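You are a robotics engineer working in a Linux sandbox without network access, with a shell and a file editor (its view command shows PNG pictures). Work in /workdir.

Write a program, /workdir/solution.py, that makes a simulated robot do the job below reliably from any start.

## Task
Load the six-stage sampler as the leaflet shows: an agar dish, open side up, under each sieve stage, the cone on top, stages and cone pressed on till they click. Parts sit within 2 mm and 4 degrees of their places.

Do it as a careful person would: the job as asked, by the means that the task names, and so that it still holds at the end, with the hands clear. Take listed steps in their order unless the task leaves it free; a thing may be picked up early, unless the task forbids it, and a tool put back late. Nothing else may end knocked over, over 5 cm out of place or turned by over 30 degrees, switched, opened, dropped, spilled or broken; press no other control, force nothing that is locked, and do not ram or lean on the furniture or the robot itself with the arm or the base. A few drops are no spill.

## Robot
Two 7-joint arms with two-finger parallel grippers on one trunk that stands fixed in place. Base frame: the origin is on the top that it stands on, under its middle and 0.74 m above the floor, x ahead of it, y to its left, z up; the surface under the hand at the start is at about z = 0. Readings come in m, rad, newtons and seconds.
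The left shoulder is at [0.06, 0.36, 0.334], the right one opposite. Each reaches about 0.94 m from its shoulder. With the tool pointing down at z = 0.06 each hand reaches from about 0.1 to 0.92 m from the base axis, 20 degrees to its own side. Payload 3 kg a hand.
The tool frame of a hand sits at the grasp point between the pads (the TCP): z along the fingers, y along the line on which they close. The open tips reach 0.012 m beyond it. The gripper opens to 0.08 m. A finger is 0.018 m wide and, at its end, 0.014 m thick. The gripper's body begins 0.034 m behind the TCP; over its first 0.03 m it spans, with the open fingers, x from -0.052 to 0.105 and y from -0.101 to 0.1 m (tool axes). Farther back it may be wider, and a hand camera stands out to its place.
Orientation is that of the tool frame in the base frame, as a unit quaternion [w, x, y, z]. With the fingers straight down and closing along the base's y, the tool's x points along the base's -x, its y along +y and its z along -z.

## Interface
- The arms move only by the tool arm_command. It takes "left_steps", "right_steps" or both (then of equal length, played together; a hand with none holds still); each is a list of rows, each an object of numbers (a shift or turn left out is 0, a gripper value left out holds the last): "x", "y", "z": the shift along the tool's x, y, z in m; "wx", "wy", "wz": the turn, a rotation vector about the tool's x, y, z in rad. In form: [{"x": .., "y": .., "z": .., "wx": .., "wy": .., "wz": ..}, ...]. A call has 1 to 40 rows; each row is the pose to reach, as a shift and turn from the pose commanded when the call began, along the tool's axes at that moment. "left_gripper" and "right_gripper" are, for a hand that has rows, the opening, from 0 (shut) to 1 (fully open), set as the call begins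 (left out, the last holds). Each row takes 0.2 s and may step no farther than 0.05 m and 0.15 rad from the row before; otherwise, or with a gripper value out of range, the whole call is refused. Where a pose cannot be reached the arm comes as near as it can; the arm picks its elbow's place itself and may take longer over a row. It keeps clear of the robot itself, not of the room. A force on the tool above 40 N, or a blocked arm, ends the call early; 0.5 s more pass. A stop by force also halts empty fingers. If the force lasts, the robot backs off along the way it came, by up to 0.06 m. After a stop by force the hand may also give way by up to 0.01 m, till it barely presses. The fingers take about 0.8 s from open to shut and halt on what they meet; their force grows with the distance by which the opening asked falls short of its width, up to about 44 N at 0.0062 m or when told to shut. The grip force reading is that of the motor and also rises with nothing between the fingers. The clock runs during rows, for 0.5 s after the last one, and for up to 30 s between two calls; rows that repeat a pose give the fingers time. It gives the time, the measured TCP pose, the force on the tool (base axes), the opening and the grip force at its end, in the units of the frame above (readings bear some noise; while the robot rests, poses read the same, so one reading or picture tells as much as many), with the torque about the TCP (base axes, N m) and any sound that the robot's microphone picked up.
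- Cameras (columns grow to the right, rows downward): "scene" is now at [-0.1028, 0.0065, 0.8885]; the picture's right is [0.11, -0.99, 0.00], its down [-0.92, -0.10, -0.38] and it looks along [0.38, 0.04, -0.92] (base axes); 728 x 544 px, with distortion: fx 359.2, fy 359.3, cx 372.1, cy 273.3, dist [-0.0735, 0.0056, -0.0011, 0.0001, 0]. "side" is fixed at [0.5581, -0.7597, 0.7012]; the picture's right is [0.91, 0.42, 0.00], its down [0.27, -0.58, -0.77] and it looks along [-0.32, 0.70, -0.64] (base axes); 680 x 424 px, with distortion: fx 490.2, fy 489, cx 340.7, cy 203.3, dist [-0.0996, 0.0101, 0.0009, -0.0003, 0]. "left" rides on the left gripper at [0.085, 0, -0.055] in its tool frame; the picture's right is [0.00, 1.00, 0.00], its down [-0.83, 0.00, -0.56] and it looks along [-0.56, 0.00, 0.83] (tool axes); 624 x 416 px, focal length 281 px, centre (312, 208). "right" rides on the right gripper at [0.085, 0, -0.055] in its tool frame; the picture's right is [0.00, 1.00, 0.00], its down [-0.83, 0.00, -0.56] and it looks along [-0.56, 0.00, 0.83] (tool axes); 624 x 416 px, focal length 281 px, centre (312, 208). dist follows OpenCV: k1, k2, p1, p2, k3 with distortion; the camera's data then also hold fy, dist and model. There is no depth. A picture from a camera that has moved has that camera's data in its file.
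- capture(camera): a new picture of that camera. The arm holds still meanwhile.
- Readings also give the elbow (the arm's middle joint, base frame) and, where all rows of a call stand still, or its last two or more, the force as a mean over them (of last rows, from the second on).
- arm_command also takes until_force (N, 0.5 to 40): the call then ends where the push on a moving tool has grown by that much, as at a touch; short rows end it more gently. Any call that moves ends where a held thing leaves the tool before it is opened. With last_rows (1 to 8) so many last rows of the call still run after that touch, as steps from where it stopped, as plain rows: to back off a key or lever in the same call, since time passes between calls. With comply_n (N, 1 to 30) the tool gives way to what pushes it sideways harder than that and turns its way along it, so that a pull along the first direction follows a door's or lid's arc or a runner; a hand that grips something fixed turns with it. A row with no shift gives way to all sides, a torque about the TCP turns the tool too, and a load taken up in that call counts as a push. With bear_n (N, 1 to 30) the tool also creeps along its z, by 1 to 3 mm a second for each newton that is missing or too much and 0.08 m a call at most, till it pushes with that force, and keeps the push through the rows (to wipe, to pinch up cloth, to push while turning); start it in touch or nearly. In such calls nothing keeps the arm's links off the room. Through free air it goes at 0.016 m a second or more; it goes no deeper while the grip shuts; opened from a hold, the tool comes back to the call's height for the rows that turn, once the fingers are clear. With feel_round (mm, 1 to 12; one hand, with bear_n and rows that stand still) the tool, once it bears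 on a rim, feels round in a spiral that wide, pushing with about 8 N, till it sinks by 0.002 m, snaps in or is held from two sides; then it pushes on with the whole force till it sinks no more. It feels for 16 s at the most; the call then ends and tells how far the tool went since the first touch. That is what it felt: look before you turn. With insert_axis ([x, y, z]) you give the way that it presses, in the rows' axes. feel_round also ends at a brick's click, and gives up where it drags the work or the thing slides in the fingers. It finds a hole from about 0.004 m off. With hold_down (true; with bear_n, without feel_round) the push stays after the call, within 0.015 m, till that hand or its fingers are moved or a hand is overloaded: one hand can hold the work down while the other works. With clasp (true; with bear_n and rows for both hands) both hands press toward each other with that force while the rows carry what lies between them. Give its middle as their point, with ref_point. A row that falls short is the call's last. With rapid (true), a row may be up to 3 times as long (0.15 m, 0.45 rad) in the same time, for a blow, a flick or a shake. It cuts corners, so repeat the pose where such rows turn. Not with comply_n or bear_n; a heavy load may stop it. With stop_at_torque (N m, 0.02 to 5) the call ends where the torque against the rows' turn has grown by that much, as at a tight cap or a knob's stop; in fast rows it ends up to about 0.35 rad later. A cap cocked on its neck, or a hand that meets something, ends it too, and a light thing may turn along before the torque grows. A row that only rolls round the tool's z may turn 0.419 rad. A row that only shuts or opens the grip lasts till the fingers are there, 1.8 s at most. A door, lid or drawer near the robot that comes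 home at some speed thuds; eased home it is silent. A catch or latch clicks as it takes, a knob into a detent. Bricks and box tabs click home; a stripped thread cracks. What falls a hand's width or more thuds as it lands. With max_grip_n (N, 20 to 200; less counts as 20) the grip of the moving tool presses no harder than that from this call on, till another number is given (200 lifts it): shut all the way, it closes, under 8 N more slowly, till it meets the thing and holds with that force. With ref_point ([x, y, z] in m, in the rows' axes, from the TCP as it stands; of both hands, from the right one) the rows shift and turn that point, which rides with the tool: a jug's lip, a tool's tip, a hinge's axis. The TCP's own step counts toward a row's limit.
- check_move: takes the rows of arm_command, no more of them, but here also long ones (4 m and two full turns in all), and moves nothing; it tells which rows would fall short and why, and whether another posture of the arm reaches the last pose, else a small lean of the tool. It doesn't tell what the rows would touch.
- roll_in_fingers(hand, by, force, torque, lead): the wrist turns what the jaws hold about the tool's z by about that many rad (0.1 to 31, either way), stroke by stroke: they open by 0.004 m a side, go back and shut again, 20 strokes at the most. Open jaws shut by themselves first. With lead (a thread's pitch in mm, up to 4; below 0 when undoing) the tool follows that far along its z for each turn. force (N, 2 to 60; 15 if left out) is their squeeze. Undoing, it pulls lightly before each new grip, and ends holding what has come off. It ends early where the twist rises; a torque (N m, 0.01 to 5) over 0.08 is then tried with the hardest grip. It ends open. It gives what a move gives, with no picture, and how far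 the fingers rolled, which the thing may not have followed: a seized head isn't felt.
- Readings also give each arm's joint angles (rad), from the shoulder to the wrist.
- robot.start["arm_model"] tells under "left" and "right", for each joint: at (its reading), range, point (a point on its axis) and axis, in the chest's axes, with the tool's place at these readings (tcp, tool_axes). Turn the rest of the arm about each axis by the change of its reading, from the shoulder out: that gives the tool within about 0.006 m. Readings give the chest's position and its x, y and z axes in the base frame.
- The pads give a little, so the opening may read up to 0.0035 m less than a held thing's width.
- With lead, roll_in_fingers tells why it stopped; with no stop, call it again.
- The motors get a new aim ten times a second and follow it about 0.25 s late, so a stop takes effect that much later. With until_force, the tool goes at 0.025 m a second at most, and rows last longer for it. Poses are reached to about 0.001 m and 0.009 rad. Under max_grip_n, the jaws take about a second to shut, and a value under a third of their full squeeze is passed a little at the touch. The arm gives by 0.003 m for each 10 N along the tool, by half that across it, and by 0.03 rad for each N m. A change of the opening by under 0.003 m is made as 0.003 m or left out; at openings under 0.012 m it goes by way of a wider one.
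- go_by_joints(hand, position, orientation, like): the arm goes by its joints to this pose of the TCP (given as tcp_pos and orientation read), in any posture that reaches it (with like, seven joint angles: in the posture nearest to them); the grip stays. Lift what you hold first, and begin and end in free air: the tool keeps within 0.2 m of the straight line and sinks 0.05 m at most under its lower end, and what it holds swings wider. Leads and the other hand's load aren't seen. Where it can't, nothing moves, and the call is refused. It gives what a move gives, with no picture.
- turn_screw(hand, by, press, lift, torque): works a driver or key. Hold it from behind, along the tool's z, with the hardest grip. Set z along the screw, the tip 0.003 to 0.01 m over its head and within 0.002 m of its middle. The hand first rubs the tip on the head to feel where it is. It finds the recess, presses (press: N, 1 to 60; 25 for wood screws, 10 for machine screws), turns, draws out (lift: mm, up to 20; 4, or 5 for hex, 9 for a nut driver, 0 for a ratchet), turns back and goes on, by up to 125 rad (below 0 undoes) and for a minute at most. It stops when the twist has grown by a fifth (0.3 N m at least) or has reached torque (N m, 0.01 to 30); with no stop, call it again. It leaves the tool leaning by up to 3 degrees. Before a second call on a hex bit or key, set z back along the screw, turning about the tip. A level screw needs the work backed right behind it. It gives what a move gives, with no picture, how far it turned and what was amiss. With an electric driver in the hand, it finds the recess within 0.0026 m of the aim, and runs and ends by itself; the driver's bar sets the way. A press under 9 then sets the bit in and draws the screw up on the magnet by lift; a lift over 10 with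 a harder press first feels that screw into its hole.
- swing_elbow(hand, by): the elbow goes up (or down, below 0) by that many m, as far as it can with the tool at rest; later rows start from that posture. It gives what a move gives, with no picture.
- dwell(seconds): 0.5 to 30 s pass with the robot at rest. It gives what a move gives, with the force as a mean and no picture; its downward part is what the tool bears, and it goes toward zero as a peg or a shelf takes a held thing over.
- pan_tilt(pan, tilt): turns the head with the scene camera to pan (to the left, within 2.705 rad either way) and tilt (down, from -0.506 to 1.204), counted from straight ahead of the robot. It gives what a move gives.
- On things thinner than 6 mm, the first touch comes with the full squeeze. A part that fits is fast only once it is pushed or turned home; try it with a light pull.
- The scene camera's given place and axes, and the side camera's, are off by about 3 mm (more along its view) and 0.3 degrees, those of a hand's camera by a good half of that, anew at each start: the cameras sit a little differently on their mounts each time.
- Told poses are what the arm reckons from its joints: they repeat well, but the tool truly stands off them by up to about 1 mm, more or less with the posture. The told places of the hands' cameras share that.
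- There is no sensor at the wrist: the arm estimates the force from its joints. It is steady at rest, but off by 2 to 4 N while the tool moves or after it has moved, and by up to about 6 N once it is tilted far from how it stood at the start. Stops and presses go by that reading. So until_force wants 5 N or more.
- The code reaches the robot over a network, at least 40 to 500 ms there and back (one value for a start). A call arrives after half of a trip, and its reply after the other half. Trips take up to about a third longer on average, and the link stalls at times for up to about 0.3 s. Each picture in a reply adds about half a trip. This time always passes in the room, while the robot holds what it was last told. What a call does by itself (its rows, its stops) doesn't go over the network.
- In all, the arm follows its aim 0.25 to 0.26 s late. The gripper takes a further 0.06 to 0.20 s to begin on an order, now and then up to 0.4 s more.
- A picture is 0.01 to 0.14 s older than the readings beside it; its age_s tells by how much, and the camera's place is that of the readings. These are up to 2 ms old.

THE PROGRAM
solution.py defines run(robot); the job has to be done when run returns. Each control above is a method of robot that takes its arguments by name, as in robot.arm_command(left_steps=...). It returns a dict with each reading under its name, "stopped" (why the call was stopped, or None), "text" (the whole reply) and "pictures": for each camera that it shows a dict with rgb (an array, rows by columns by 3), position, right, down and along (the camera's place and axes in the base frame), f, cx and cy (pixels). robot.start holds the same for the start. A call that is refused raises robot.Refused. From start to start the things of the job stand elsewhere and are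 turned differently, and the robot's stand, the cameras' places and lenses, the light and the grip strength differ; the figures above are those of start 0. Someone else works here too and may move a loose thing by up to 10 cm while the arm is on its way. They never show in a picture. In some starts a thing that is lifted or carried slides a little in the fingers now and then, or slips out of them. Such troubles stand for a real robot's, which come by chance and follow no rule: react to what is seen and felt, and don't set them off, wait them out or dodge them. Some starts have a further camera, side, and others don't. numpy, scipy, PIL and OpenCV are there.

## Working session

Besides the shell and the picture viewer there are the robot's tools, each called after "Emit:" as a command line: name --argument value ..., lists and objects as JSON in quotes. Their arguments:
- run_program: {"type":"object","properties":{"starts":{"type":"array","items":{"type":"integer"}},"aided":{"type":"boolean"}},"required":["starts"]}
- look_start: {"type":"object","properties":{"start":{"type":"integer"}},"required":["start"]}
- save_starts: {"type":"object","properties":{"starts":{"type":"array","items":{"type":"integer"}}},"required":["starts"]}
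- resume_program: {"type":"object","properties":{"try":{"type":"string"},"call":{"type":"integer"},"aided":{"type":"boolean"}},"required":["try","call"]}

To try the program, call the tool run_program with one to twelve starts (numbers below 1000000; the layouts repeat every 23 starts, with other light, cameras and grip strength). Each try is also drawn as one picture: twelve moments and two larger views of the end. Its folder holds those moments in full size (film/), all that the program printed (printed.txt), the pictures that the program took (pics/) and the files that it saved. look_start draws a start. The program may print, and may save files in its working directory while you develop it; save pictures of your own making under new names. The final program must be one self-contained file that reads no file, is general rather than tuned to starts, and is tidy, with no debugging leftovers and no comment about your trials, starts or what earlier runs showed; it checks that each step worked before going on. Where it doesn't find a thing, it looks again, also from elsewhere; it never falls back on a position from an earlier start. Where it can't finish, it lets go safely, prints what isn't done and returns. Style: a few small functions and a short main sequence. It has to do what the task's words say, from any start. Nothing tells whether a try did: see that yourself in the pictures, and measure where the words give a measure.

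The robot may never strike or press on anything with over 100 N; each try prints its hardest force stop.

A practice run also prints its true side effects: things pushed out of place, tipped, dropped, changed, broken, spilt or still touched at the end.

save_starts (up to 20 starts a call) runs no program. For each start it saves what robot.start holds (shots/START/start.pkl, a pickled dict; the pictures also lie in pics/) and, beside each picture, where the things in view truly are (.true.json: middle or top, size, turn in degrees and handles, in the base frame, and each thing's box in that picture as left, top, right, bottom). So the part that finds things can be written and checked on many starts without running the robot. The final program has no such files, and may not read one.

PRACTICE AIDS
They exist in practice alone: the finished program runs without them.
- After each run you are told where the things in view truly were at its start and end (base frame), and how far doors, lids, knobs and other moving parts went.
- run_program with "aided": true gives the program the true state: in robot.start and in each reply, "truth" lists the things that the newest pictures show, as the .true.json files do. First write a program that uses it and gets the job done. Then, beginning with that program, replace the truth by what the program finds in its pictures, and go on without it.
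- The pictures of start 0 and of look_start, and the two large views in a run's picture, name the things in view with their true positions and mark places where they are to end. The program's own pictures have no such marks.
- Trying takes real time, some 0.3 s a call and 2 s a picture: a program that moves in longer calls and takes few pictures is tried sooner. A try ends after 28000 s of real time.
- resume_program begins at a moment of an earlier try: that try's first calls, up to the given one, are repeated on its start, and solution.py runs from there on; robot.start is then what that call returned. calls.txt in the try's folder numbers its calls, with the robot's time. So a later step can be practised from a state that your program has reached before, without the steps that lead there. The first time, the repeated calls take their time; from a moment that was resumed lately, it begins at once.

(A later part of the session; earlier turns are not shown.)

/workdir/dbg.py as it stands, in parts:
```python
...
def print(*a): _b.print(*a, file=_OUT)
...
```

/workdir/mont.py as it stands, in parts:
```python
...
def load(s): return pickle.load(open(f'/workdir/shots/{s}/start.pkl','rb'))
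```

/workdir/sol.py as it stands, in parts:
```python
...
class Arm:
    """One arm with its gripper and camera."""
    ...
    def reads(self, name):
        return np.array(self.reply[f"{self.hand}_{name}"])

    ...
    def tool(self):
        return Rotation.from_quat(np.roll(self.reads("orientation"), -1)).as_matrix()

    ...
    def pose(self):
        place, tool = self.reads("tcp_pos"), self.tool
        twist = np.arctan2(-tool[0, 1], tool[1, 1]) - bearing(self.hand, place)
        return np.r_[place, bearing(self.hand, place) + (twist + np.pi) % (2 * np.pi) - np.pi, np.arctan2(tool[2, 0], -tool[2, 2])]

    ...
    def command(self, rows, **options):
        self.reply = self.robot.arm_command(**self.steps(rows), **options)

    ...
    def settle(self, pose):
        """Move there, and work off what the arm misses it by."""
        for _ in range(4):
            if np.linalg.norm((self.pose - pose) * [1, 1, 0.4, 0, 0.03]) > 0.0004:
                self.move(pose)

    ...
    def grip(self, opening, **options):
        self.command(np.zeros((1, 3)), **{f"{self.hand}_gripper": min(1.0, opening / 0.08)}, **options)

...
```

```bash
cd /workdir && cat runs/011_start18/log.txt | cut -c1-190 | head -120
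```

```text
  fit calibrate pic10 d[5.61 3.03 0.  ] turn 0.0 sc 2.32 
  fit calibrate pic13 d[-2.89 -4.3   0.  ] turn 0.0 sc 2.12 
  fit calibrate pic15 d[0.03 0.13 0.  ] turn 0.0 sc 2.14 
  fit calibrate pic18 d[2.97 4.1  0.  ] turn 0.0 sc 2.41 
  fit calibrate pic20 d[-0.16 -0.33  0.  ] turn 0.0 sc 2.07 
  fit calibrate pic23 d[-2.73 -3.43  0.  ] turn 0.0 sc 2.05 
calibrate left mount [-1.75  0.81 -1.16] axis [282.07  47.02   0.  ]
  fit calibrate pic26 d[1.91 3.63 0.  ] turn 0.0 sc 2.15 
  fit calibrate pic29 d[ 4.69 -4.6   0.  ] turn 0.0 sc 2.42 
  fit calibrate pic31 d[-1.14  0.86  0.  ] turn 0.0 sc 2.46 
  fit calibrate pic34 d[-3.11  3.49  0.  ] turn 0.0 sc 2.73 
  fit calibrate pic36 d[ 0.39 -0.01  0.  ] turn 0.0 sc 2.37 
  fit calibrate pic39 d[ 3.13 -3.73  0.  ] turn 0.0 sc 2.38 
calibrate right mount [-1.82 -0.88 -1.36] axis [282.02  47.37   0.  ]
plan_grasp dish [246.69 -97.91   4.  ] right twist 0.60 lean 0.92
  fit pick pic47 d[-0.05  0.29  0.  ] turn 0.0 sc 2.13 true-fit [ 0.36  0.62 -0.  ] tilt 0
  c53 t101.7 right [246.6 -94.6  29.9] F[-0.5 -3.2  2.4] o0.0375 q3 0.597  
  fit seen_hold pic56 d[-0.41 -0.75  0.58] turn 0.8 sc 1.43 true-fit [ 0.34 -0.15  0.58] tilt 1
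  fit place pic64 d[-0.53 -0.34 -1.52] turn 0.0 sc 1.50 true-fit [ 0.51 -0.04  1.52] tilt 0
plan_grasp black [104.79 204.73   0.  ] left twist -0.15 lean 0.72
SETBACK it is not where it was seen
  check right hand would fall short: row 25, 26, 27 (row 25: the arm would meet the robot's body; short by 0.025 m and 0.0 rad; another po
  check left hand would fall short: row 22, 23 (row 22: the arm would meet the robot's body; short by 0.006 m and 0.0 rad; another posture
  check right hand would fall short: row 25, 26, 27 (row 25: the arm would meet the robot's body; short by 0.02 m and 0.0 rad; another pos
  check right hand would fall short: row 24, 25, 26, 27 (row 24: the arm would meet the robot's body; short by 0.011 m and 0.0 rad; anothe
  check right hand would fall short: row 25, 26, 27 (row 25: the arm would meet the robot's body; short by 0.017 m and 0.0 rad; another po
  check right hand would fall short: row 25, 26, 27 (row 25: the arm would meet the robot's body; short by 0.013 m and 0.0 rad; another po
  check right hand would fall short: row 24, 25, 26, 27 (row 24: the arm would meet the robot's body; short by 0.008 m and 0.0 rad; anothe
  check right hand would fall short: row 24, 25, 26, 27 (row 24: the arm would meet the robot's body; short by 0.007 m and 0.0 rad; anothe
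  check right hand would fall short: row 25, 26, 27 (row 25: the arm would meet the robot's body; short by 0.032 m and 0.0 rad; another po
  check right hand would fall short: row 24, 25, 26, 27 (row 24: the arm would meet the robot's body; short by 0.004 m and 0.0 rad; anothe
  check right hand would fall short: row 25, 26, 27 (row 25: the arm would meet the robot's body; short by 0.036 m and 0.017 rad; another 
plan_grasp black [ 24.47 169.22   0.  ] left twist 1.34 lean 0.92
  fit pick pic95 d[-2.52  1.69  0.  ] turn 0.0 sc 1.33 true-fit [0.05 0.08 0.  ] tilt 0
  c99 t154.8 left [ 24.2 170.2  26.1] F[-0.3  0.4 -0.6] o0.0543 q3 0.389  
  fit seen_hold pic103 d[-1.16  1.63 -2.41] turn 6.3 sc 1.74 true-fit [ 1.65 -1.38  2.17] tilt 0
  c113 t174.3 left [283.1  45.5  61.4] F[1.5 1.  7.9] o0.0543 q3 0.11  
  c114 t175.3 left [283.1  45.6  61.4] F[ 1.4 -0.1 11. ] o0.0543 q3 0.11  
  c115 t176.4 left [283.2  45.7  61.3] F[ 0.7  0.2 14.5] o0.0543 q3 0.11  
  c116 t177.5 left [283.4  45.5  60.2] F[ 5.4 -2.2 13.8] o0.0543 q3 0.112  snap
  fit place pic119 d[ 0.38 -0.11 -3.62] turn 0.0 sc 1.57 true-fit [-0.45  0.09  3.62] tilt 0
plan_grasp dish [427.29  96.93   0.  ] left twist -1.05 lean 0.0
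  fit pick pic127 d[-0.73 -0.46  0.  ] turn 0.0 sc 1.53 true-fit [0.43 0.54 0.  ] tilt 0
  c133 t203.2 left [426.6  96.2  18.7] F[-0.6 -1.3 -1.5] o0.0384 q3 -0.012  
  fit seen_hold pic136 d[ 0.13 -0.19 -0.01] turn 0.9 sc 1.51 true-fit [-0.83  0.89  0.21] tilt 0
  fit place pic141 d[-1.57  3.92  5.16] turn 0.0 sc 1.36 true-fit [ 1.5  -2.94 -5.16] tilt 0
plan_grasp purple [259.37 186.43   0.  ] right twist -0.30 lean 0.0
  fit pick pic149 d[-2.57  3.28  0.  ] turn 0.0 sc 1.28 true-fit [1.2  0.29 0.  ] tilt 0
  c153 t235.3 right [256.5 189.7  17.4] F[-0.8 -0.6  0.7] o0.0546 q3 0.424  
  fit seen_hold pic156 d[ 1.21  2.23 -3.19] turn 0.3 sc 1.80 true-fit [-1.71 -2.13  2.49] tilt 0
  c164 t247.7 right [282.4  47.7  76.7] F[-2.5 -4.8 11.4] o0.0546 q3 0.571  
  c165 t248.8 right [282.4  47.7  76.7] F[-3.2 -5.7 14.2] o0.0546 q3 0.572  
  c166 t249.8 right [282.4  47.7  76.6] F[-3.7 -6.8 17.4] o0.0546 q3 0.572  
  c167 t250.8 right [282.   47.2  75.8] F[-4.2 -7.5 20.6] o0.0546 q3 0.565  snap
  fit place pic170 d[ 0.74  1.95 -3.08] turn 0.0 sc 1.57 true-fit [-0.76 -2.32  3.08] tilt 0
plan_grasp dish [446.29 -42.51   0.  ] right twist 0.00 lean 0.0
  fit pick pic178 d[0.53 0.54 0.  ] turn 0.0 sc 1.76 true-fit [-0.81 -0.03  0.  ] tilt 0
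  c184 t274.7 right [447.2 -41.4  18.7] F[ 0.3 -0.4  1. ] o0.0392 q3 0.319  
  fit seen_hold pic187 d[ 0.42  0.76 -1.73] turn 1.0 sc 1.69 true-fit [-0.92 -2.26  1.13] tilt 1
  fit place pic192 d[-0.51 -1.    0.05] turn 0.0 sc 1.71 true-fit [ 0.49 -0.37 -0.05] tilt 0
plan_grasp blue [368.73 438.49   0.  ] left twist -0.00 lean 0.15
  fit pick pic200 d[3.34 1.58 0.  ] turn 0.0 sc 1.53 true-fit [-0.06 -0.07  0.  ] tilt 0
  c203 t301.0 left [372.6 440.4  18. ] F[-1.6 -0.2 -1.2] o0.0549 q3 -0.337  
  fit seen_hold pic206 d[ 1.29 -1.81 -2.02] turn 0.6 sc 1.79 true-fit [-1.43  2.04  1.93] tilt 0
  c215 t315.8 left [282.7  46.5 101.5] F[-2.   2.5  7.9] o0.0549 q3 -0.016  
  c216 t316.8 left [282.8  46.5 101.4] F[-2.3  0.8 10.1] o0.0549 q3 -0.016  
  c217 t317.9 left [282.7  46.5 101.3] F[-0.6  2.9 15.3] o0.0549 q3 -0.016  
  c218 t318.9 left [282.8  46.6 101.2] F[-1.2  3.8 18. ] o0.0549 q3 -0.016  
  c219 t319.9 left [282.5  46.9 100.4] F[-1.5  4.1 20.9] o0.0549 q3 -0.016  snap
  fit place pic222 d[ 0.78 -0.67 -2.13] turn 0.0 sc 1.57 true-fit [-0.85  0.65  2.13] tilt 0
plan_grasp dish [ 283.8  -257.79    4.  ] right twist 0.00 lean 0.3
  fit pick pic230 d[-0.69  1.45  0.  ] turn 0.0 sc 1.92 true-fit [-1.11 -0.66 -0.  ] tilt 0
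  c234 t340.6 right [ 283.9 -256.3   25. ] F[-0.4 -0.2  1.6] o0.0386 q3 0.396  
  fit seen_hold pic237 d[-0.35 -0.64 -1.41] turn 0.4 sc 1.58 true-fit [ 0.68 -0.49  1.43] tilt 0
  fit place pic243 d[-0.37  0.6  -1.34] turn 0.0 sc 1.92 true-fit [ 0.35 -0.97  1.34] tilt 0
plan_grasp green [326.38 333.24   0.  ] left twist 1.35 lean 0.3
  fit pick pic251 d[1.87 0.53 0.  ] turn 0.0 sc 1.48 true-fit [-0.25  0.23  0.  ] tilt 0
  c257 t371.5 left [328.6 334.6  18.9] F[-1.5 -2.6 -0.7] o0.0546 q3 -0.464  
  fit seen_hold pic260 d[ 1.23 -1.72 -2.05] turn 0.9 sc 1.78 true-fit [-0.72  1.5   2.68] tilt 0
  c266 t384.7 left [283.3  46.1 126.6] F[-0.5 -0.2  8. ] o0.0546 q3 -0.051  
  c267 t385.7 left [283.1  46.1 126.1] F[ 0.2  1.6 11. ] o0.0546 q3 -0.051  
  c268 t386.7 left [283.1  46.  125.9] F[ 0.5  2.4 14. ] o0.0546 q3 -0.051  
  c269 t387.8 left [282.9  46.2 125.2] F[ 0.   2.3 16.1] o0.0546 q3 -0.051  snap
  fit place pic272 d[ 0.17 -0.22 -1.52] turn 0.0 sc 1.56 true-fit [-0.24  1.19  1.52] tilt 0
plan_grasp dish [609.07 -48.29   0.  ] right twist 1.05 lean 0.0
  fit pick pic280 d[-9.15  1.82  0.  ] turn 0.0 sc 1.76 true-fit [ 0.08 -0.53  0.  ] tilt 0
  c286 t412.3 right [599.6 -46.   19.3] F[-1.  -2.   0.4] o0.0386 q3 0.461  
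  fit seen_hold pic289 d[ 0.34  0.62 -2.02] turn 0.7 sc 1.65 true-fit [-0.24 -1.22  0.72] tilt 1
  c294 t422.8 right [281.6  47.7 150.1] F[ 0.3 -2.9  7. ] o0.0386 q3 0.84  
  fit place pic297 d[-0.78 -0.07  0.46] turn 0.0 sc 1.71 true-fit [-0.24 -0.3  -0.46] tilt 0
plan_grasp yellow [159.9   60.88   0.  ] left twist 1.20 lean 0.15
  fit pick pic305 d[-1.59  1.38  0.  ] turn 0.0 sc 1.63 true-fit [-0.31  0.74  0.  ] tilt 0
  c311 t446.5 left [158.   62.6  18.2] F[ 0.9 -0.9  0.4] o0.0546 q3 0.349  
  fit seen_hold pic314 d[ 1.27 -1.79 -1.69] turn 0.8 sc 1.54 true-fit [-0.61  1.73  1.4 ] tilt 0
  c321 t459.5 left [281.9  47.  149.6] F[-1.  -0.5  7.7] o0.0546 q3 0.026  
  c322 t460.5 left [281.8  46.8 149.6] F[ 0.3  3.5 11.1] o0.0546 q3 0.026  
  c323 t461.6 left [281.9  46.9 149.5] F[-0.5  3.  15.9] o0.0546 q3 0.026  
  c324 t462.6 left [281.9  46.9 149.3] F[-0.8  4.4 18.3] o0.0546 q3 0.028  pop
  c325 t463.6 left [282.   47.3 148.6] F[-1.2  6.7 19.8] o0.0546 q3 0.028  snap, snap, pop
  c326 t465.5 left [282.   47.4 148.6] F[ 0.1  0.7 -0.4] o0.0666 q3 0.028  snap
  fit place pic328 d[-0.35  0.35 -0.85] turn 0.0 sc 1.63 true-fit [0.28 0.62 0.85] tilt 0
plan_grasp dish [ 336.38 -438.58    0.  ] right twist -0.45 lean 0.15
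  fit pick pic336 d[0.81 0.27 0.  ] turn 0.0 sc 1.53 true-fit [-0.19  0.3   0.  ] tilt 0
  c341 t485.5 right [ 337.8 -438.8   20.2] F[-0.5 -0.3  0. ] o0.0381 q3 0.166  
  fit seen_hold pic344 d[ 0.18  0.33 -1.67] turn 1.0 sc 1.79 true-fit [-0.46 -0.63  0.88] tilt 0
  fit place pic352 d[-0.3  -0.51  0.11] turn 0.0 sc 1.71 true-fit [ 0.28  0.13 -0.11] tilt 0
plan_grasp red [418.65 303.02   0.  ] left twist 0.30 lean 0.15
  fit pick pic360 d[0.97 0.97 0.  ] turn 0.0 sc 1.70 true-fit [0.38 0.01 0.  ] tilt 0
  c366 t519.2 left [420.5 303.6  18. ] F[-0.5 -0.4 -0.2] o0.0549 q3 -0.22  
  fit seen_hold pic369 d[ 0.97 -1.38 -1.94] turn 0.4 sc 1.77 true-fit [-0.91  2.01  1.85] tilt 0
  c377 t532.4 left [282.9  45.9 175.7] F[-1.4  1.8  8.6] o0.0549 q3 -0.035  
  c378 t533.5 left [282.9  46.  173.7] F[-2.1  2.6  7.9] o0.0549 q3 -0.035  
  c379 t534.5 left [282.9  46.2 173.6] F[-2.6  0.8 10. ] o0.0549 q3 -0.035  
  c380 t535.5 left [282.8  46.1 173.4] F[-1.9  2.8 15. ] o0.0549 q3 -0.035  
  c381 t536.5 left [283.1  45.8 172.7] F[-3.9  2.4 15.4] o0.0549 q3 -0.035  pop, pop, snap
  c382 t538.5 left [282.9  45.7 173.4] F[ 0.1 -0.3 -1.4] o0.0669 q3 -0.033  snap, pop, snap
  fit place pic384 d[-0.06 -0.26  0.42] turn 0.0 sc 1.72 true-fit [-0.01  0.24  1.58] tilt 0
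plan_grasp cone [362.22 207.77   0.  ] left twist -0.00 lean 0.15
  fit pick pic392 d[0.89 1.08 0.  ] turn 0.0 sc 2.11 true-fit [-0.12  1.15  0.  ] tilt 0
  c398 t561.0 left [363.6 208.9  47. ] F[-0.1 -0.7 -0.5] o0.0244 q3 -0.265  
```

View /workdir/runs/011_start11/film.png

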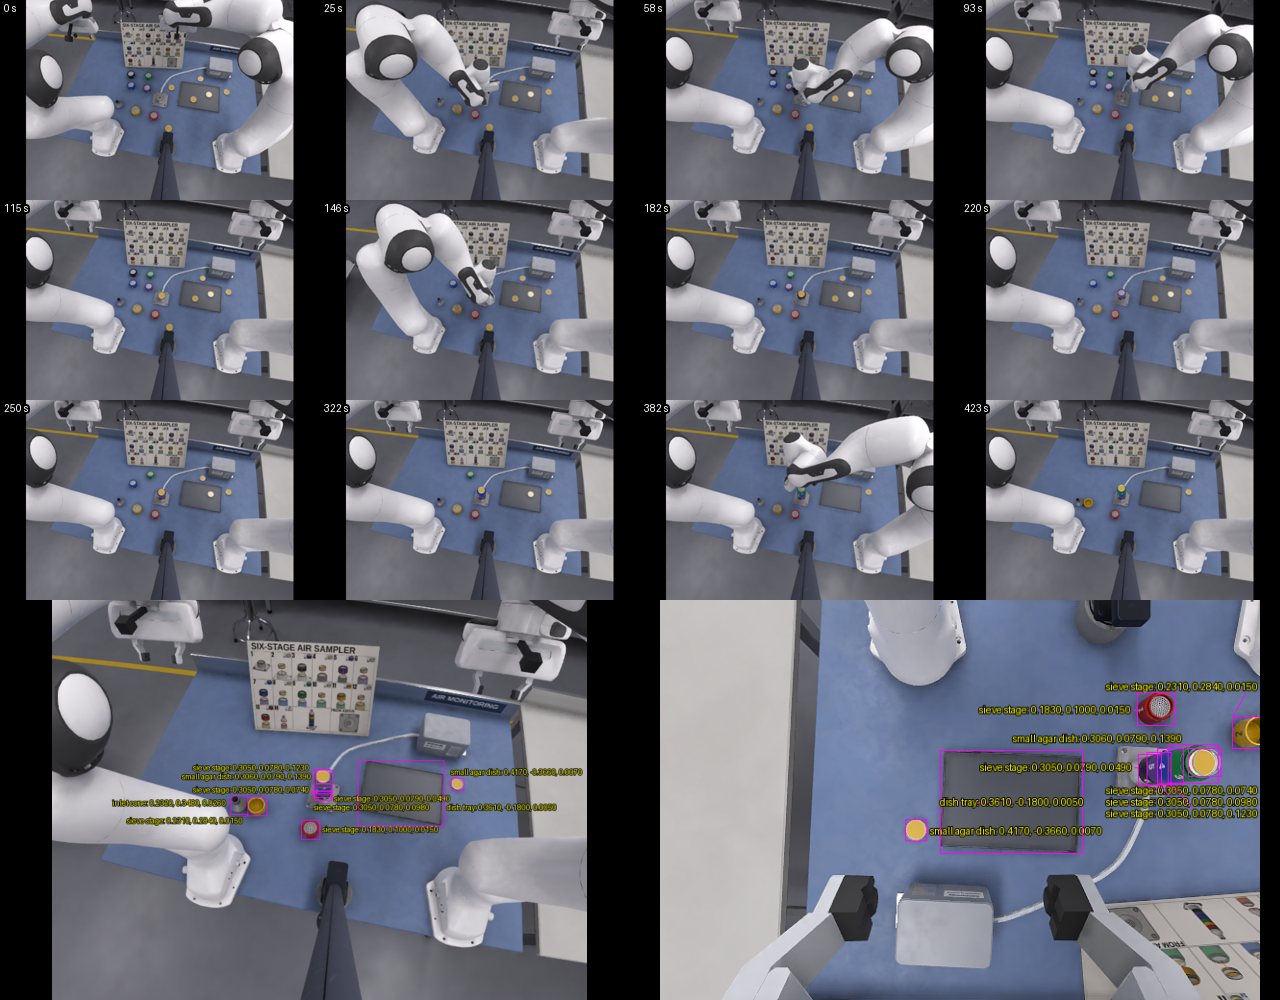

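```bash
cd /workdir && grep -v "fit calibrate\|check" runs/011_start11/log.txt | cut -c1-230 | tail -75; tail -22 runs/011_start11/calls.txt | cut -c1-200; ls runs/011_start11/pics | tail; cat runs/011_start11/printed.txt | cut -c1-600
```

```text
calibrate left mount [ 1.59  1.65 -4.05] axis [304.82  78.56   0.  ]
calibrate right mount [ 1.63 -0.26 -2.54] axis [305.22  78.35   0.  ]
plan_grasp dish [400.55  12.37   0.  ] right twist 0.90 lean 0.0
  fit pick pic47 d[ 2.48 -0.11  0.  ] turn 0.0 sc 1.67 true-fit [-0.03 -0.26  0.  ] tilt 0
  c51 t98.8 right [403.   12.6  19.1] F[ 0.7 -0.1  0.1] o0.0388 q3 0.36  
  fit seen_hold pic54 d[ 0.46  0.82 -1.11] turn 1.3 sc 1.71 true-fit [-0.36 -1.32  0.21] tilt 0
  fit place pic62 d[ 0.94  0.59 -1.4 ] turn 0.0 sc 1.64 true-fit [-0.16 -0.94  1.4 ] tilt 0
plan_grasp black [465.87 307.03   0.  ] left twist -0.00 lean 0.15
  fit pick pic70 d[1.61 1.56 0.  ] turn 0.0 sc 1.83 true-fit [ 0.52 -0.59  0.  ] tilt 0
  c73 t128.4 left [467.8 308.7  18.5] F[-2.1 -0.8 -2.9] o0.0542 q3 -0.113  
  fit seen_hold pic76 d[ 1.01 -1.16 -2.3 ] turn 1.1 sc 2.01 true-fit [-0.72  1.22  1.91] tilt 1
  c84 t141.0 left [305.2  78.   53.6] F[-2.5  0.3  6.8] o0.0542 q3 0.143  
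  c85 t142.0 left [305.   78.1  53.6] F[-0.7 -0.8  7.4] o0.0542 q3 0.141  
  c86 t143.0 left [305.2  78.1  53.4] F[-2.2  0.1 13.7] o0.0542 q3 0.143  
  c87 t144.1 left [305.4  78.2  52.9] F[-1.7  1.3 13.6] o0.0542 q3 0.138  snap
  fit place pic90 d[ 0.8  -0.7  -2.21] turn 0.0 sc 1.97 true-fit [-0.62  0.14  2.21] tilt 0
plan_grasp dish [113.76   1.31   0.  ] left twist 0.45 lean 0.92
  fit pick pic98 d[3.11 0.18 0.  ] turn 0.0 sc 1.93 true-fit [ 0.14 -0.49  0.  ] tilt 0
  c104 t169.1 left [118.4   0.2  26.4] F[-1.4  1.  -1.2] o0.0374 q3 0.351  
  fit seen_hold pic107 d[-0.83  0.95  0.25] turn 0.7 sc 1.49 true-fit [ 0.21 -0.25 -0.29] tilt 0
  fit place pic112 d[-0.3   1.21  3.14] turn 0.0 sc 2.16 true-fit [ 0.48 -0.77 -3.14] tilt 0
plan_grasp purple [367.8 173.5   0. ] left twist 0.75 lean 0.15
  fit pick pic120 d[2.17 1.92 0.  ] turn 0.0 sc 1.33 true-fit [0.03 0.58 0.  ] tilt 0
  c126 t199.2 left [370.3 174.8  18.1] F[-2.7 -1.4 -0.6] o0.0549 q3 0.12  
  fit seen_hold pic129 d[ 1.6  -1.83 -2.25] turn 0.4 sc 1.67 true-fit [-1.    1.89  2.46] tilt 1
  c135 t210.5 left [305.   78.3  77.6] F[-1.4 -1.5  7.1] o0.0546 q3 0.215  
  c136 t211.5 left [305.3  78.2  77.5] F[-3.8 -1.5 10.2] o0.0546 q3 0.215  
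  c137 t212.5 left [305.2  78.   77.4] F[-3.4  0.5 15.7] o0.0546 q3 0.213  
  c138 t213.5 left [305.2  78.5  76.4] F[-4.6  2.8 16.3] o0.0546 q3 0.216  snap
  fit place pic141 d[ 0.93 -0.95 -1.98] turn 0.0 sc 1.49 true-fit [-0.76  0.39  1.98] tilt 0
plan_grasp dish [ 329.4  -140.67    4.  ] right twist 0.00 lean 0.15
  fit pick pic149 d[1.36 0.37 0.  ] turn 0.0 sc 1.90 true-fit [ 0.24  0.31 -0.  ] tilt 0
  c152 t234.9 right [ 331.3 -139.4   24.1] F[ 1.4 -1.3  2.1] o0.0388 q3 0.22  
  fit seen_hold pic155 d[-0.07 -0.12 -0.96] turn 0.0 sc 1.77 true-fit [-0.11 -0.89  0.17] tilt 0
  fit place pic162 d[ 0.06  0.56 -1.46] turn 0.0 sc 1.65 true-fit [-0.28 -0.92  1.46] tilt 0
plan_grasp blue [377.29 287.     0.  ] left twist -0.00 lean 0.15
  fit pick pic170 d[1.22 1.01 0.  ] turn 0.0 sc 1.47 true-fit [ 0.49 -0.01  0.  ] tilt 0
  c176 t265.6 left [379.4 288.   17.6] F[-1.4 -1.  -1.5] o0.0549 q3 -0.061  
  fit seen_hold pic179 d[ 1.35 -1.55 -1.56] turn 0.6 sc 1.73 true-fit [-0.85  1.21  2.27] tilt 0
  c190 t281.0 left [305.4  78.4 100.6] F[-2.5  0.5 11. ] o0.0549 q3 0.211  
  c191 t282.0 left [305.5  78.1 100.8] F[-3.1  1.2 14.2] o0.0549 q3 0.211  
  c192 t283.1 left [305.3  78.2  99.9] F[-4.7  0.4 18.8] o0.0549 q3 0.211  snap
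  fit place pic195 d[ 0.89 -0.75 -1.98] turn 0.0 sc 1.64 true-fit [-0.71  0.19  1.98] tilt 0
plan_grasp dish [ 497.45 -185.64    0.  ] right twist 1.80 lean 0.6
  fit pick pic206 d[2.03 0.42 0.  ] turn 0.0 sc 1.93 true-fit [-0.48  0.22  0.  ] tilt 0
  c209 t305.5 right [ 498.7 -183.8   22.3] F[ 1.3 -1.2 -0.3] o0.0385 q3 0.185  
  fit seen_hold pic212 d[-0.06 -0.1  -0.66] turn 0.3 sc 1.67 true-fit [0.48 0.28 0.24] tilt 0
  fit place pic220 d[0.18 0.63 0.95] turn 0.0 sc 2.11 true-fit [ 0.6   0.02 -0.95] tilt 0
plan_grasp green [466.1  180.45   0.  ] left twist -0.00 lean 0.0
  fit pick pic228 d[3.07 3.03 0.  ] turn 0.0 sc 1.55 true-fit [ 0.83 -0.48  0.  ] tilt 0
  c234 t338.7 left [468.7 183.9  16.2] F[-2.3 -0.2 -2.2] o0.0549 q3 -0.007  
  fit seen_hold pic237 d[ 1.77 -2.02 -1.07] turn 0.5 sc 1.64 true-fit [-0.87  1.82  0.97] tilt 0
  c245 t351.5 left [304.7  78.4 123.7] F[-4.8  0.4  6.5] o0.0549 q3 0.216  
  c246 t352.5 left [304.7  78.4 123.6] F[-5.6  1.4  9.5] o0.0549 q3 0.216  
  c247 t353.5 left [305.   78.5 123.3] F[-6.1  1.9 12.3] o0.0549 q3 0.216  
  c248 t354.7 left [304.9  78.6 122.4] F[-7.5  2.6 15.4] o0.0549 q3 0.216  snap, pop, pop
  c249 t356.8 left [304.9  78.6 123.3] F[-3.4  0.  -2.9] o0.0668 q3 0.216  snap
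  fit place pic251 d[ 1.25 -1.52 -0.52] turn 0.0 sc 1.59 true-fit [-1.07  0.96  2.52] tilt 0
plan_grasp dish [ 376.95 -244.98    4.  ] right twist -0.30 lean 0.15
  fit pick pic259 d[2.06 2.07 0.  ] turn 0.0 sc 1.72 true-fit [-0.   -0.09 -0.  ] tilt 0
  c265 t378.2 right [ 379.4 -243.    24.2] F[ 1.6 -1.2  0.3] o0.0392 q3 0.141  
  fit seen_hold pic268 d[ 0.7   1.24 -0.37] turn 0.1 sc 1.69 true-fit [-0.98 -0.65  0.78] tilt 0
  c272 t387.5 right [305.7  79.1 151.5] F[ 0.6 -1.4  1.5] o0.0392 q3 0.518 stopped in row 7 (right hand): the force on the tool changed by as much as was asked; the commanded pose now lies on the row's line, as far along as the to
  fit place pic275 d[0.64 0.63 0.82] turn 0.0 sc 1.85 true-fit [0.14 0.02 1.18] tilt 0
plan_grasp yellow [202.98 219.99   0.  ] right twist 0.00 lean 0.0
  fit pick pic283 d[-1.71 -0.97  0.  ] turn 0.0 sc 1.65 true-fit [-0.27 -0.03  0.  ] tilt 0
  c289 t412.3 right [201.6 219.4  17.1] F[-0.4 -1.4  0.7] o0.0549 q3 0.396  
  c291 t414.7 right [209.  209.7 181.6] F[ 0.  -1.1 -0.9] o0.0 q3 0.592 stopped in row 4 (right hand): the held thing left the tool; the commanded pose is now the measured one 
SETBACK the right arm was stopped: stopped in row 4 (right hand): the held thing left the tool; the commanded pose is now the measured one
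no plan yellow []
278 393.7 s capture
279 393.9 s capture
280 397.2 s check_move
281 398.4 s arm_command
282 403.9 s arm_command
283 404.0 s capture
284 407.2 s arm_command
285 408.0 s arm_command
286 408.8 s arm_command
287 409.7 s arm_command
288 410.7 s arm_command
289 412.3 s arm_command
290 413.3 s arm_command
291 414.7 s arm_command
292 414.8 s capture
293 416.5 s arm_command
294 417.5 s arm_command
295 417.6 s capture
296 422.6 s arm_command
297 422.7 s capture
298 422.9 s capture
299 423.1 s capture
327_right.json
327_right.png
330_right.json
330_right.png
332_left.json
332_left.png
333_right.json
333_right.png
334_scene.json
334_scene.png
SETBACK the right arm was stopped: stopped in row 4 (right hand): the held thing left the tool; the commanded pose is now the measured one
no plan yellow []
```

```bash
cd /workdir && tail -12 runs/011_start18/log.txt | cut -c1-130; echo; grep -v "fit \|check" runs/011_start15/log.txt | cut -c1-110 | tail -48; python - <<'E'
import pickle
L=pickle.load(open('runs/011_start18/fits.pkl','rb'))
for t in L[-1]['pic']['truth']: print(t)
E
```

```text
  c382 t538.5 left [282.9  45.7 173.4] F[ 0.1 -0.3 -1.4] o0.0669 q3 -0.033  snap, pop, snap
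  fit place pic384 d[-0.06 -0.26  0.42] turn 0.0 sc 1.72 true-fit [-0.01  0.24  1.58] tilt 0
plan_grasp cone [362.22 207.77   0.  ] left twist -0.00 lean 0.15
  fit pick pic392 d[0.89 1.08 0.  ] turn 0.0 sc 2.11 true-fit [-0.12  1.15  0.  ] tilt 0
  c398 t561.0 left [363.6 208.9  47. ] F[-0.1 -0.7 -0.5] o0.0244 q3 -0.265  
  fit seen_hold pic401 d[ 0.1  -0.14  2.07] turn 2.6 sc 1.32 true-fit [-0.44  0.87 -1.66] tilt 0
  c407 t572.5 left [282.3  45.8 227.8] F[-0.1 -0.6  7.1] o0.0244 q3 -0.065  
  c408 t573.5 left [282.1  46.  227.8] F[ 0.5 -0.9  9.2] o0.0244 q3 -0.065  
  c409 t574.5 left [282.5  45.5 227.5] F[-0.3 -0.3 13.4] o0.0244 q3 -0.065  
  c410 t575.5 left [283.1  45.7 227.3] F[-0.9 -1.4 15.3] o0.0244 q3 -0.066  
  c411 t576.6 left [282.7  45.8 226.4] F[-0.3  0.5 16.6] o0.0244 q3 -0.065  snap
  fit place pic414 d[ 0.43 -0.63  1.37] turn 0.0 sc 2.16 true-fit [-0.5   0.61  0.63] tilt 0

  c133 t206.2 right [269.6 104.   76.4] F[ 2.1 -4.  19.4] o0.0542 q3 0.712  snap
plan_grasp dish [ 191.33 -191.23    0.  ] left twist -0.00 lean 0.0
  c149 t231.8 left [ 193.5 -190.8   18.4] F[ 0.8 -0.7  1.2] o0.0394 q3 0.337  
  c155 t239.8 left [270.4 102.9 102.9] F[ 0.5 -1.2  2.9] o0.0394 q3 0.433 stopped in row 7 (left hand): the fo
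plan_grasp blue [230.87 323.37   0.  ] left twist -0.15 lean 0.6
  c172 t261.7 left [234.1 320.4  20.4] F[2.2 0.4 0.3] o0.0538 q3 0.086  
  c183 t273.8 left [271.5 101.5 104. ] F[ 4.9 -3.   4.3] o0.0538 q3 0.41  
  c184 t274.8 left [271.5 101.7 104. ] F[ 4.6 -4.3  7. ] o0.0538 q3 0.41  
  c185 t275.8 left [271.4 101.6 103.6] F[ 2.9 -3.2 14.8] o0.0538 q3 0.408  
  c186 t276.7 left [271.3 101.5 103.6] F[ 4.3 -2.2 17.8] o0.0538 q3 0.41  
  c187 t277.7 left [271.7 101.2 102.8] F[ 5.1 -4.6 17.5] o0.0538 q3 0.408  snap
plan_grasp dish [573.29   8.67   0.  ] left twist -0.45 lean 0.45
  c205 t302.9 left [578.1   3.1  21.2] F[ 3.1 -0.3  2.7] o0.0386 q3 0.218  
  c212 t312.1 left [271.2 102.  129.1] F[ 1.  -0.9  1.1] o0.0386 q3 0.415 stopped in row 7 (left hand): the fo
plan_grasp green [319.48 218.36   0.  ] left twist 0.75 lean 0.15
  c229 t333.9 left [320.8 222.6  18.3] F[ 0.8 -1.8  1. ] o0.0546 q3 0.257  
  c238 t345.2 left [270.9 102.7 125.9] F[ 0.1 -0.6  8.6] o0.0546 q3 0.367  
  c239 t346.1 left [271.1 102.7 125.8] F[-1.  -2.  11.7] o0.0546 q3 0.365  
  c240 t347.1 left [271.2 102.6 125.7] F[-2.6 -0.5 17.8] o0.0546 q3 0.365  
  c241 t348.1 left [271.  102.5 125.5] F[-0.8  0.6 20.6] o0.0546 q3 0.367  
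  c242 t349.0 left [270.7 102.7 124.6] F[-4.7  1.5 23.1] o0.0546 q3 0.367  snap, pop
  c243 t350.4 left [270.5 102.9 124.6] F[ 0.9 -1.2  2.2] o0.0667 q3 0.368  snap
plan_grasp dish [ 483.95 -213.93    0.  ] left twist -2.10 lean 0.6
  c260 t375.0 left [ 484.6 -212.9   21.1] F[ 0.7 -1.8  1. ] o0.0382 q3 0.284  
plan_grasp yellow [292.37 447.13   0.  ] left twist -0.00 lean 0.3
  c280 t402.6 left [294.8 447.   18.5] F[ 0.6 -0.4  1.5] o0.0546 q3 -0.243  
  c293 t417.9 left [270.6 103.2 150. ] F[ 1.3  0.4 10.4] o0.0546 q3 0.213  
  c294 t418.8 left [270.7 103.  150. ] F[ 1.6  0.8 12.5] o0.0546 q3 0.213  
  c295 t419.8 left [270.9 102.8 149.9] F[ 1.3  0.3 17.8] o0.0546 q3 0.213  
  c296 t420.8 left [270.6 102.8 148.9] F[-0.2 -0.3 18.9] o0.0546 q3 0.213  snap
plan_grasp dish [ 394.5  -323.02    0.  ] right twist -0.90 lean 0.15
  c313 t443.2 right [ 396.3 -323.1   20.7] F[ 2.2 -1.2 -1. ] o0.0386 q3 0.354  
  c320 t453.3 right [270.  103.8 175. ] F[-0.1 -1.6  2.7] o0.0386 q3 0.972 stopped in row 7 (right hand): the 
plan_grasp red [348.81  47.86   0.  ] right twist 1.05 lean 0.0
  c337 t476.0 right [350.   51.2  16.3] F[ 1.4 -0.8  0.3] o0.0546 q3 0.572  
  c346 t487.1 right [269.8 103.7 171.9] F[-0.6 -2.4  6.6] o0.0546 q3 2.0  
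  c347 t488.1 right [269.9 103.8 171.9] F[-1.6 -4.3 10.2] o0.0546 q3 2.002  
  c348 t489.1 right [270.1 103.6 171.9] F[-1.8 -2.9 12.6] o0.0546 q3 2.002  
  c349 t490.0 right [269.9 103.8 171.6] F[-1.7 -5.  17.7] o0.0546 q3 2.004  pop, pop
  c350 t491.0 right [270.1 103.8 170.5] F[-2.3 -5.2 19.7] o0.0546 q3 2.007  snap, snap, pop
  c351 t492.8 right [270.2 104.1 171.6] F[ 0.  -0.7  0.8] o0.0667 q3 2.002  snap, pop
plan_grasp cone [119.33 135.6    0.  ] right twist -0.15 lean 0.3
  c364 t512.3 right [119.3 136.2  48. ] F[ 2.  -2.  -1.3] o0.0238 q3 0.862  
  c375 t524.2 right [270.3 103.3 228.7] F[ 2.6 -0.9  6.5] o0.0238 q3 1.175  
  c376 t525.2 right [270.2 103.5 228.6] F[ 3.9 -0.8  9.3] o0.0238 q3 1.173  
  c377 t526.1 right [270.3 103.8 228.4] F[ 3.1 -1.6 14.7] o0.0238 q3 1.173  
  c378 t527.1 right [270.2 104.5 228. ] F[ 3.6 -1.7 17. ] o0.0238 q3 1.171  
  c379 t528.1 right [269.8 103.9 226.3] F[ 3.3  0.3 15. ] o0.0238 q3 1.169  snap
{'name': 'small agar dish', 'centre': [0.282, 0.048, 0.065], 'size': [0.04, 0.04, 0.014], 'yaw': -158.0, 'tilt': 0, 'foot_top_z': [0.058, 0.072]}
{'name': 'small agar dish', 'centre': [0.282, 0.047, 0.041], 'size': [0.04, 0.04, 0.014], 'yaw': 136.0, 'tilt': 0, 'foot_top_z': [0.034, 0.048]}
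{'name': 'small agar dish', 'centre': [0.282, 0.046, 0.162], 'size': [0.04, 0.04, 0.014], 'yaw': 17.0, 'tilt': 0, 'foot_top_z': [0.155, 0.169]}
{'name': 'small agar dish', 'centre': [0.282, 0.047, 0.138], 'size': [0.04, 0.04, 0.014], 'yaw': 170.0, 'tilt': 0, 'foot_top_z': [0.131, 0.145]}
{'name': 'small agar dish', 'centre': [0.281, 0.047, 0.113], 'size': [0.04, 0.04, 0.014], 'yaw': 83.0, 'tilt': 0, 'foot_top_z': [0.106, 0.12]}
{'name': 'small agar dish', 'centre': [0.282, 0.046, 0.089], 'size': [0.04, 0.04, 0.014], 'yaw': -111.0, 'tilt': 0, 'foot_top_z': [0.082, 0.096]}
{'name': 'sieve stage', 'centre': [0.282, 0.048, 0.049], 'size': [0.055, 0.055, 0.03], 'yaw': 29.0, 'tilt': 0, 'foot_top_z': [0.034, 0.064]}
{'name': 'sieve stage', 'centre': [0.282, 0.047, 0.073], 'size': [0.055, 0.055, 0.03], 'yaw': 69.0, 'tilt': 0, 'foot_top_z': [0.058, 0.088]}
{'name': 'sieve stage', 'centre': [0.282, 0.047, 0.097], 'size': [0.055, 0.055, 0.03], 'yaw': 154.0, 'tilt': 0, 'foot_top_z': [0.082, 0.112]}
{'name': 'sieve stage', 'centre': [0.282, 0.047, 0.122], 'size': [0.055, 0.055, 0.03], 'yaw': -81.0, 'tilt': 0, 'foot_top_z': [0.107, 0.137]}
{'name': 'sieve stage', 'centre': [0.282, 0.047, 0.146], 'size': [0.055, 0.055, 0.03], 'yaw': -123.0, 'tilt': 0, 'foot_top_z': [0.131, 0.161]}
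{'name': 'sieve stage', 'centre': [0.282, 0.047, 0.171], 'size': [0.055, 0.055, 0.03], 'yaw': -162.0, 'tilt': 0, 'foot_top_z': [0.156, 0.186]}
{'name': 'inlet cone', 'centre': [0.282, 0.047, 0.206], 'size': [0.055, 0.055, 0.052], 'yaw': -147.0, 'tilt': 0, 'foot_top_z': [0.18, 0.232]}
{'name': 'dish tray', 'centre': [0.312, -0.203, 0.005], 'size': [0.27, 0.19, 0.009], 'yaw': -87.0, 'tilt': 0, 'foot_top_z': [0.0, 0.009]}
{'name': 'leaflet', 'centre': [0.634, 0.232, 0.133], 'size': [0.42, 0.193, 0.265], 'yaw': -88.0, 'tilt': 0, 'foot_top_z': [0.0, 0.265]}
```

```bash
cd /workdir && sed -n 366,384p runs/011_start18/calls.txt; sed -n 398,412p runs/011_start18/calls.txt
cat > exp1.py <<'E'

np.set_printoptions(precision=1, suppress=True, linewidth=200)
def show(arm, tag=''):
    r = arm.reply
    print(tag, r['time_s'], arm.pose[:3] * 1000, 'F', arm.reads('wrist_force'), 'T', arm.reads('torque') * 10, r.get('heard') or '', (r['stopped'] or '')[:80])
def run(robot):
    arm = Arm(robot, 'left')
    show(arm)
    arm.command(np.zeros((4, 3))); print(arm.reply['text'][:900]); print([k for k in arm.reply if 'right' not in k])
    for d in ([0,0,-1],[0,0,-1],[0,0,-1],[0,0,0],[0,0,1],[0,0,1],[0,0,1],[1,0,0],[1,0,0],[-1,0,0],[-1,0,0],[0,1,0],[0,1,0],[0,-1,0],[0,-1,0],[0,0,0],[0,0,0]):
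        arm.command(np.tile(arm.tool.T @ np.array(d) * 0.001, (5, 1))); show(arm, str(d))
E
cat sol.py exp1.py > solution.py
```

```text
366 519.2 s arm_command
367 520.3 s arm_command
368 523.6 s arm_command
369 523.7 s capture
370 524.9 s arm_command
371 525.7 s arm_command
372 526.5 s arm_command
373 527.3 s arm_command
374 529.4 s arm_command
375 530.4 s arm_command
376 531.4 s arm_command
377 532.4 s arm_command
378 533.5 s arm_command
379 534.5 s arm_command
380 535.5 s arm_command
381 536.5 s arm_command
382 538.5 s arm_command
383 539.5 s arm_command
384 539.6 s capture
398 561.0 s arm_command
399 562.3 s arm_command
400 565.2 s arm_command
401 565.3 s capture
402 566.5 s arm_command
403 567.3 s arm_command
404 569.4 s arm_command
405 570.4 s arm_command
406 571.4 s arm_command
407 572.5 s arm_command
408 573.5 s arm_command
409 574.5 s arm_command
410 575.5 s arm_command
411 576.6 s arm_command
412 578.4 s arm_command
```

Emit:
resume_program --try "011_start18" --call 371

```text
start 18: the program ran to its end; ended at 555 s after 18 calls; force stops 0; side effects: as stage1 is still touched; picture: runs/012_start18/film.png
truly, at the start (base frame, m): small agar dish middle [0.427, 0.097, 0.007], turned 161.0 degrees; small agar dish middle [0.247, -0.097, 0.011], turned 163.0 degrees; small agar dish middle [0.337, -0.438, 0.007], turned -86.0 degrees; small agar dish middle [0.6, -0.047, 0.007], turned -161.0 degrees; small agar dish middle [0.282, -0.257, 0.011], turned 46.0 degrees; small agar dish middle [0.446, -0.042, 0.007], turned -138.0 degrees; sieve stage middle [0.103, 0.207, 0.015], turned 64.0 degrees; sieve stage middle [0.258, 0.19, 0.015], turned 60.0 degrees; sieve stage middle [0.372, 0.44, 0.015], turned -137.0 degrees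; sieve stage middle [0.328, 0.334, 0.015], turned 46.0 degrees; sieve stage middle [0.158, 0.063, 0.015], turned -72.0 degrees; sieve stage middle [0.42, 0.304, 0.015], turned -99.0 degrees; inlet cone middle [0.363, 0.21, 0.026], turned -119.0 degrees; leaflet middle [0.634, 0.232, 0.133], turned -88.0 degrees; dish tray middle [0.312, -0.203, 0.005], turned -87.0 degrees
truly, at the end (base frame, m): small agar dish middle [0.282, 0.048, 0.065], turned -158.0 degrees; small agar dish middle [0.282, 0.047, 0.041], turned 136.0 degrees; small agar dish middle [0.282, 0.047, 0.161], turned 17.0 degrees; small agar dish middle [0.281, 0.047, 0.137], turned 170.0 degrees; small agar dish middle [0.281, 0.047, 0.113], turned 83.0 degrees; small agar dish middle [0.281, 0.047, 0.089], turned -111.0 degrees; sieve stage middle [0.282, 0.048, 0.049], turned 29.0 degrees; sieve stage middle [0.282, 0.048, 0.073], turned 69.0 degrees; sieve stage middle [0.282, 0.048, 0.097], turned 154.0 degrees; sieve stage middle [0.282, 0.048, 0.121], turned -81.0 degrees; sieve stage middle [0.282, 0.048, 0.145], turned -123.0 degrees; sieve stage middle [0.282, 0.048, 0.187], turned -162.0 degrees; inlet cone middle [0.363, 0.21, 0.026], turned -119.0 degrees; dish tray middle [0.312, -0.203, 0.005], turned -87.0 degrees; leaflet middle [0.634, 0.232, 0.133], turned -88.0 degrees
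me_s: 527.1
left_tcp_pos: [0.2827, 0.0473, 0.1899]
left_orientation: [-0.066, 0.455, 0.887, 0.033]
left_wrist_force: [-0.3, 0.0, -2.3]
left_mean force: [-0.29, 0.01, -2.29]
left_torque: [0.02, -0.22, -0.07]
left_opening: 0.0549
left_grip_force: 29.1
left_joint angles: [0.991, -0.175, -0.042, 2.653, -0.005, 0.812, 0.007]
left_elbow: [0.0769, 0.34, 0.66]
right_tcp_pos: [0.3992, -0.2794, 0.4413]
right_orientation: [-0.295, 0.001, 0.956, -0.002]
right_wrist_force: [-0.3, -1.0, 0.8]
right_mean force: [-0.35, -1.0, 0.78]
right_torque: [0.04, -0.18, 0.03]
right_opening: 0.0524
right_grip_force: 0.0
right_joint angles: [-0.18, -0.278, 0.307, 2.044, 0.141, 1.962, 0.106]
right_elbow: [0.0529, -0.334, 0.6588]
left joints allow a turn about the tool's z of: [3.665, -2.094]
chest position: [-0.0001, -0.0, 0.334]
chest axes: [[1.0, 0.0, 0.0], [0.0, 1.0, 0.0], [0.0, 0.0, 1.0]]
head pan, tilt: [0.148,
['stopped', 'text', 'time_s', 'left_tcp_pos', 'left_orientation', 'left_wrist_force', 'left_mean force', 'left_torque', 'left_opening', 'left_grip_force', 'left_joint angles', 'left_elbow', "left joints allow a turn about the tool's z of", 'chest position', 'chest axes', 'head pan, tilt', 'pictures']
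[0, 0, -1] 528.7 [282.   46.9 189. ] F [-1.1  0.  -2.2] T [ 0.5 -2.5 -1. ]  
[0, 0, -1] 530.4 [281.9  47.  187.6] F [-1.1 -0.7 -1.2] T [ 0.8 -2.5 -1.6]  
[0, 0, -1] 532.0 [281.9  46.9 186.8] F [ 0.  -1.1 -0.9] T [ 0.6 -1.7 -1.5]  
[0, 0, 0] 533.6 [281.9  46.9 186.8] F [ 0.  -1.2 -0.9] T [ 0.7 -1.6 -1.5]  
[0, 0, 1] 535.2 [282.   47.1 187.8] F [ 0.2 -1.  -1. ] T [ 0.6 -2.  -0.9]  
[0, 0, 1] 536.8 [282.   47.  188.6] F [ 0.4 -0.4 -1. ] T [ 0.2 -1.1 -0.8]  
[0, 0, 1] 538.5 [282.1  47.  190.4] F [-0.2 -1.5 -1.4] T [ 2.1 -2.1 -1.6]  
[1, 0, 0] 540.1 [283.3  47.3 189.8] F [-0.4 -0.8 -2.2] T [ 0.7 -2.2 -2. ]  
[1, 0, 0] 541.7 [284.3  47.6 189.8] F [ 0.3 -1.  -1.8] T [ 0.3 -1.2 -1.7]  
[-1, 0, 0] 543.3 [283.1  47.5 190.6] F [ 0.  -1.2 -1.9] T [-0.1 -1.2 -2.1]  
[-1, 0, 0] 545.0 [282.4  47.1 190.4] F [-0.2 -1.1 -0.9] T [-1.3 -2.  -2.3]  
[0, 1, 0] 546.6 [282.2  48.1 190.1] F [-0.4 -1.8 -1.1] T [-0.5 -2.1 -2.2]  
[0, 1, 0] 548.2 [282.1  49.2 189.7] F [ 0.2 -1.3 -1.9] T [-0.3 -1.3 -2. ]  
[0, -1, 0] 549.8 [282.1  48.2 189.4] F [ 0.6 -1.2 -1.6] T [-0.5 -1.1 -1.4]  
[0, -1, 0] 551.4 [282.4  47.1 190.4] F [ 0.  -1.1 -0.9] T [-0.8 -1.8 -1.1]  
[0, 0, 0] 553.1 [282.4  47.1 190.4] F [ 0.  -1.2 -0.8] T [-0.7 -1.6 -1.1]  
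[0, 0, 0] 554.7 [282.4  47.1 190.4] F [ 0.  -1.2 -0.9] T [-0.7 -1.7 -1. ]
```

```bash
cd /workdir && cat > exp1.py <<'E'

np.set_printoptions(precision=1, suppress=True, linewidth=200)
Z={}
def show(arm, tag=''):
    r = arm.reply
    print(tag, arm.pose[:3] * 1000, 'F', arm.reads('wrist_force')-Z['F'], 'T', (arm.reads('torque')-Z['T'])[:2] * 10, r.get('heard') or '', (r['stopped'] or '')[:80])
def step(arm, d, tag='', **k):
    arm.command(np.outer([0.5,1], arm.tool.T @ np.array(d) * 0.001), **k); show(arm, tag)
def tower(robot):
    T=robot.capture(camera='scene')['truth']
    print(sorted((t['foot_top_z'][0], t['centre'][:2], t['tilt']) for t in T if t['name'][-4:]=='tage'))
def run(robot):
    arm = Arm(robot, 'left')
    p = arm.pose; p[2] = 0.1725+0.008; p[1]=0.0473
    arm.settle(p)
    Z['F']=arm.reads('wrist_force'); Z['T']=arm.reads('torque'); show(arm)
    step(arm,[0,0,-6])
    for k in range(12):
        F=arm.reads('wrist_force')-Z['F']
        if F[2]>27: break
        step(arm,[F[0]*0.12,F[1]*0.12,-1.8],'p')
    tower(robot)
    for k in range(7):
        step(arm,[0,0.4,0],'y')
    tower(robot)
    for k in range(7):
        step(arm,[0,-0.4,0],'-y')
    tower(robot)
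    for k in range(12):
        F=arm.reads('wrist_force')-Z['F']
        if F[2]<5: break
        step(arm,[F[0]*0.12,F[1]*0.12,1.8],'u')
    tower(robot)
    for k in range(6):
        step(arm,[0,0.4,0],'y')
    tower(robot)
    for k in range(3):
        step(arm,[0,-0.8,0],'-y')
    arm.grip(0.068); show(arm)
    tower(robot)
E
cat sol.py exp1.py > solution.py
```

```text
(no output)
```

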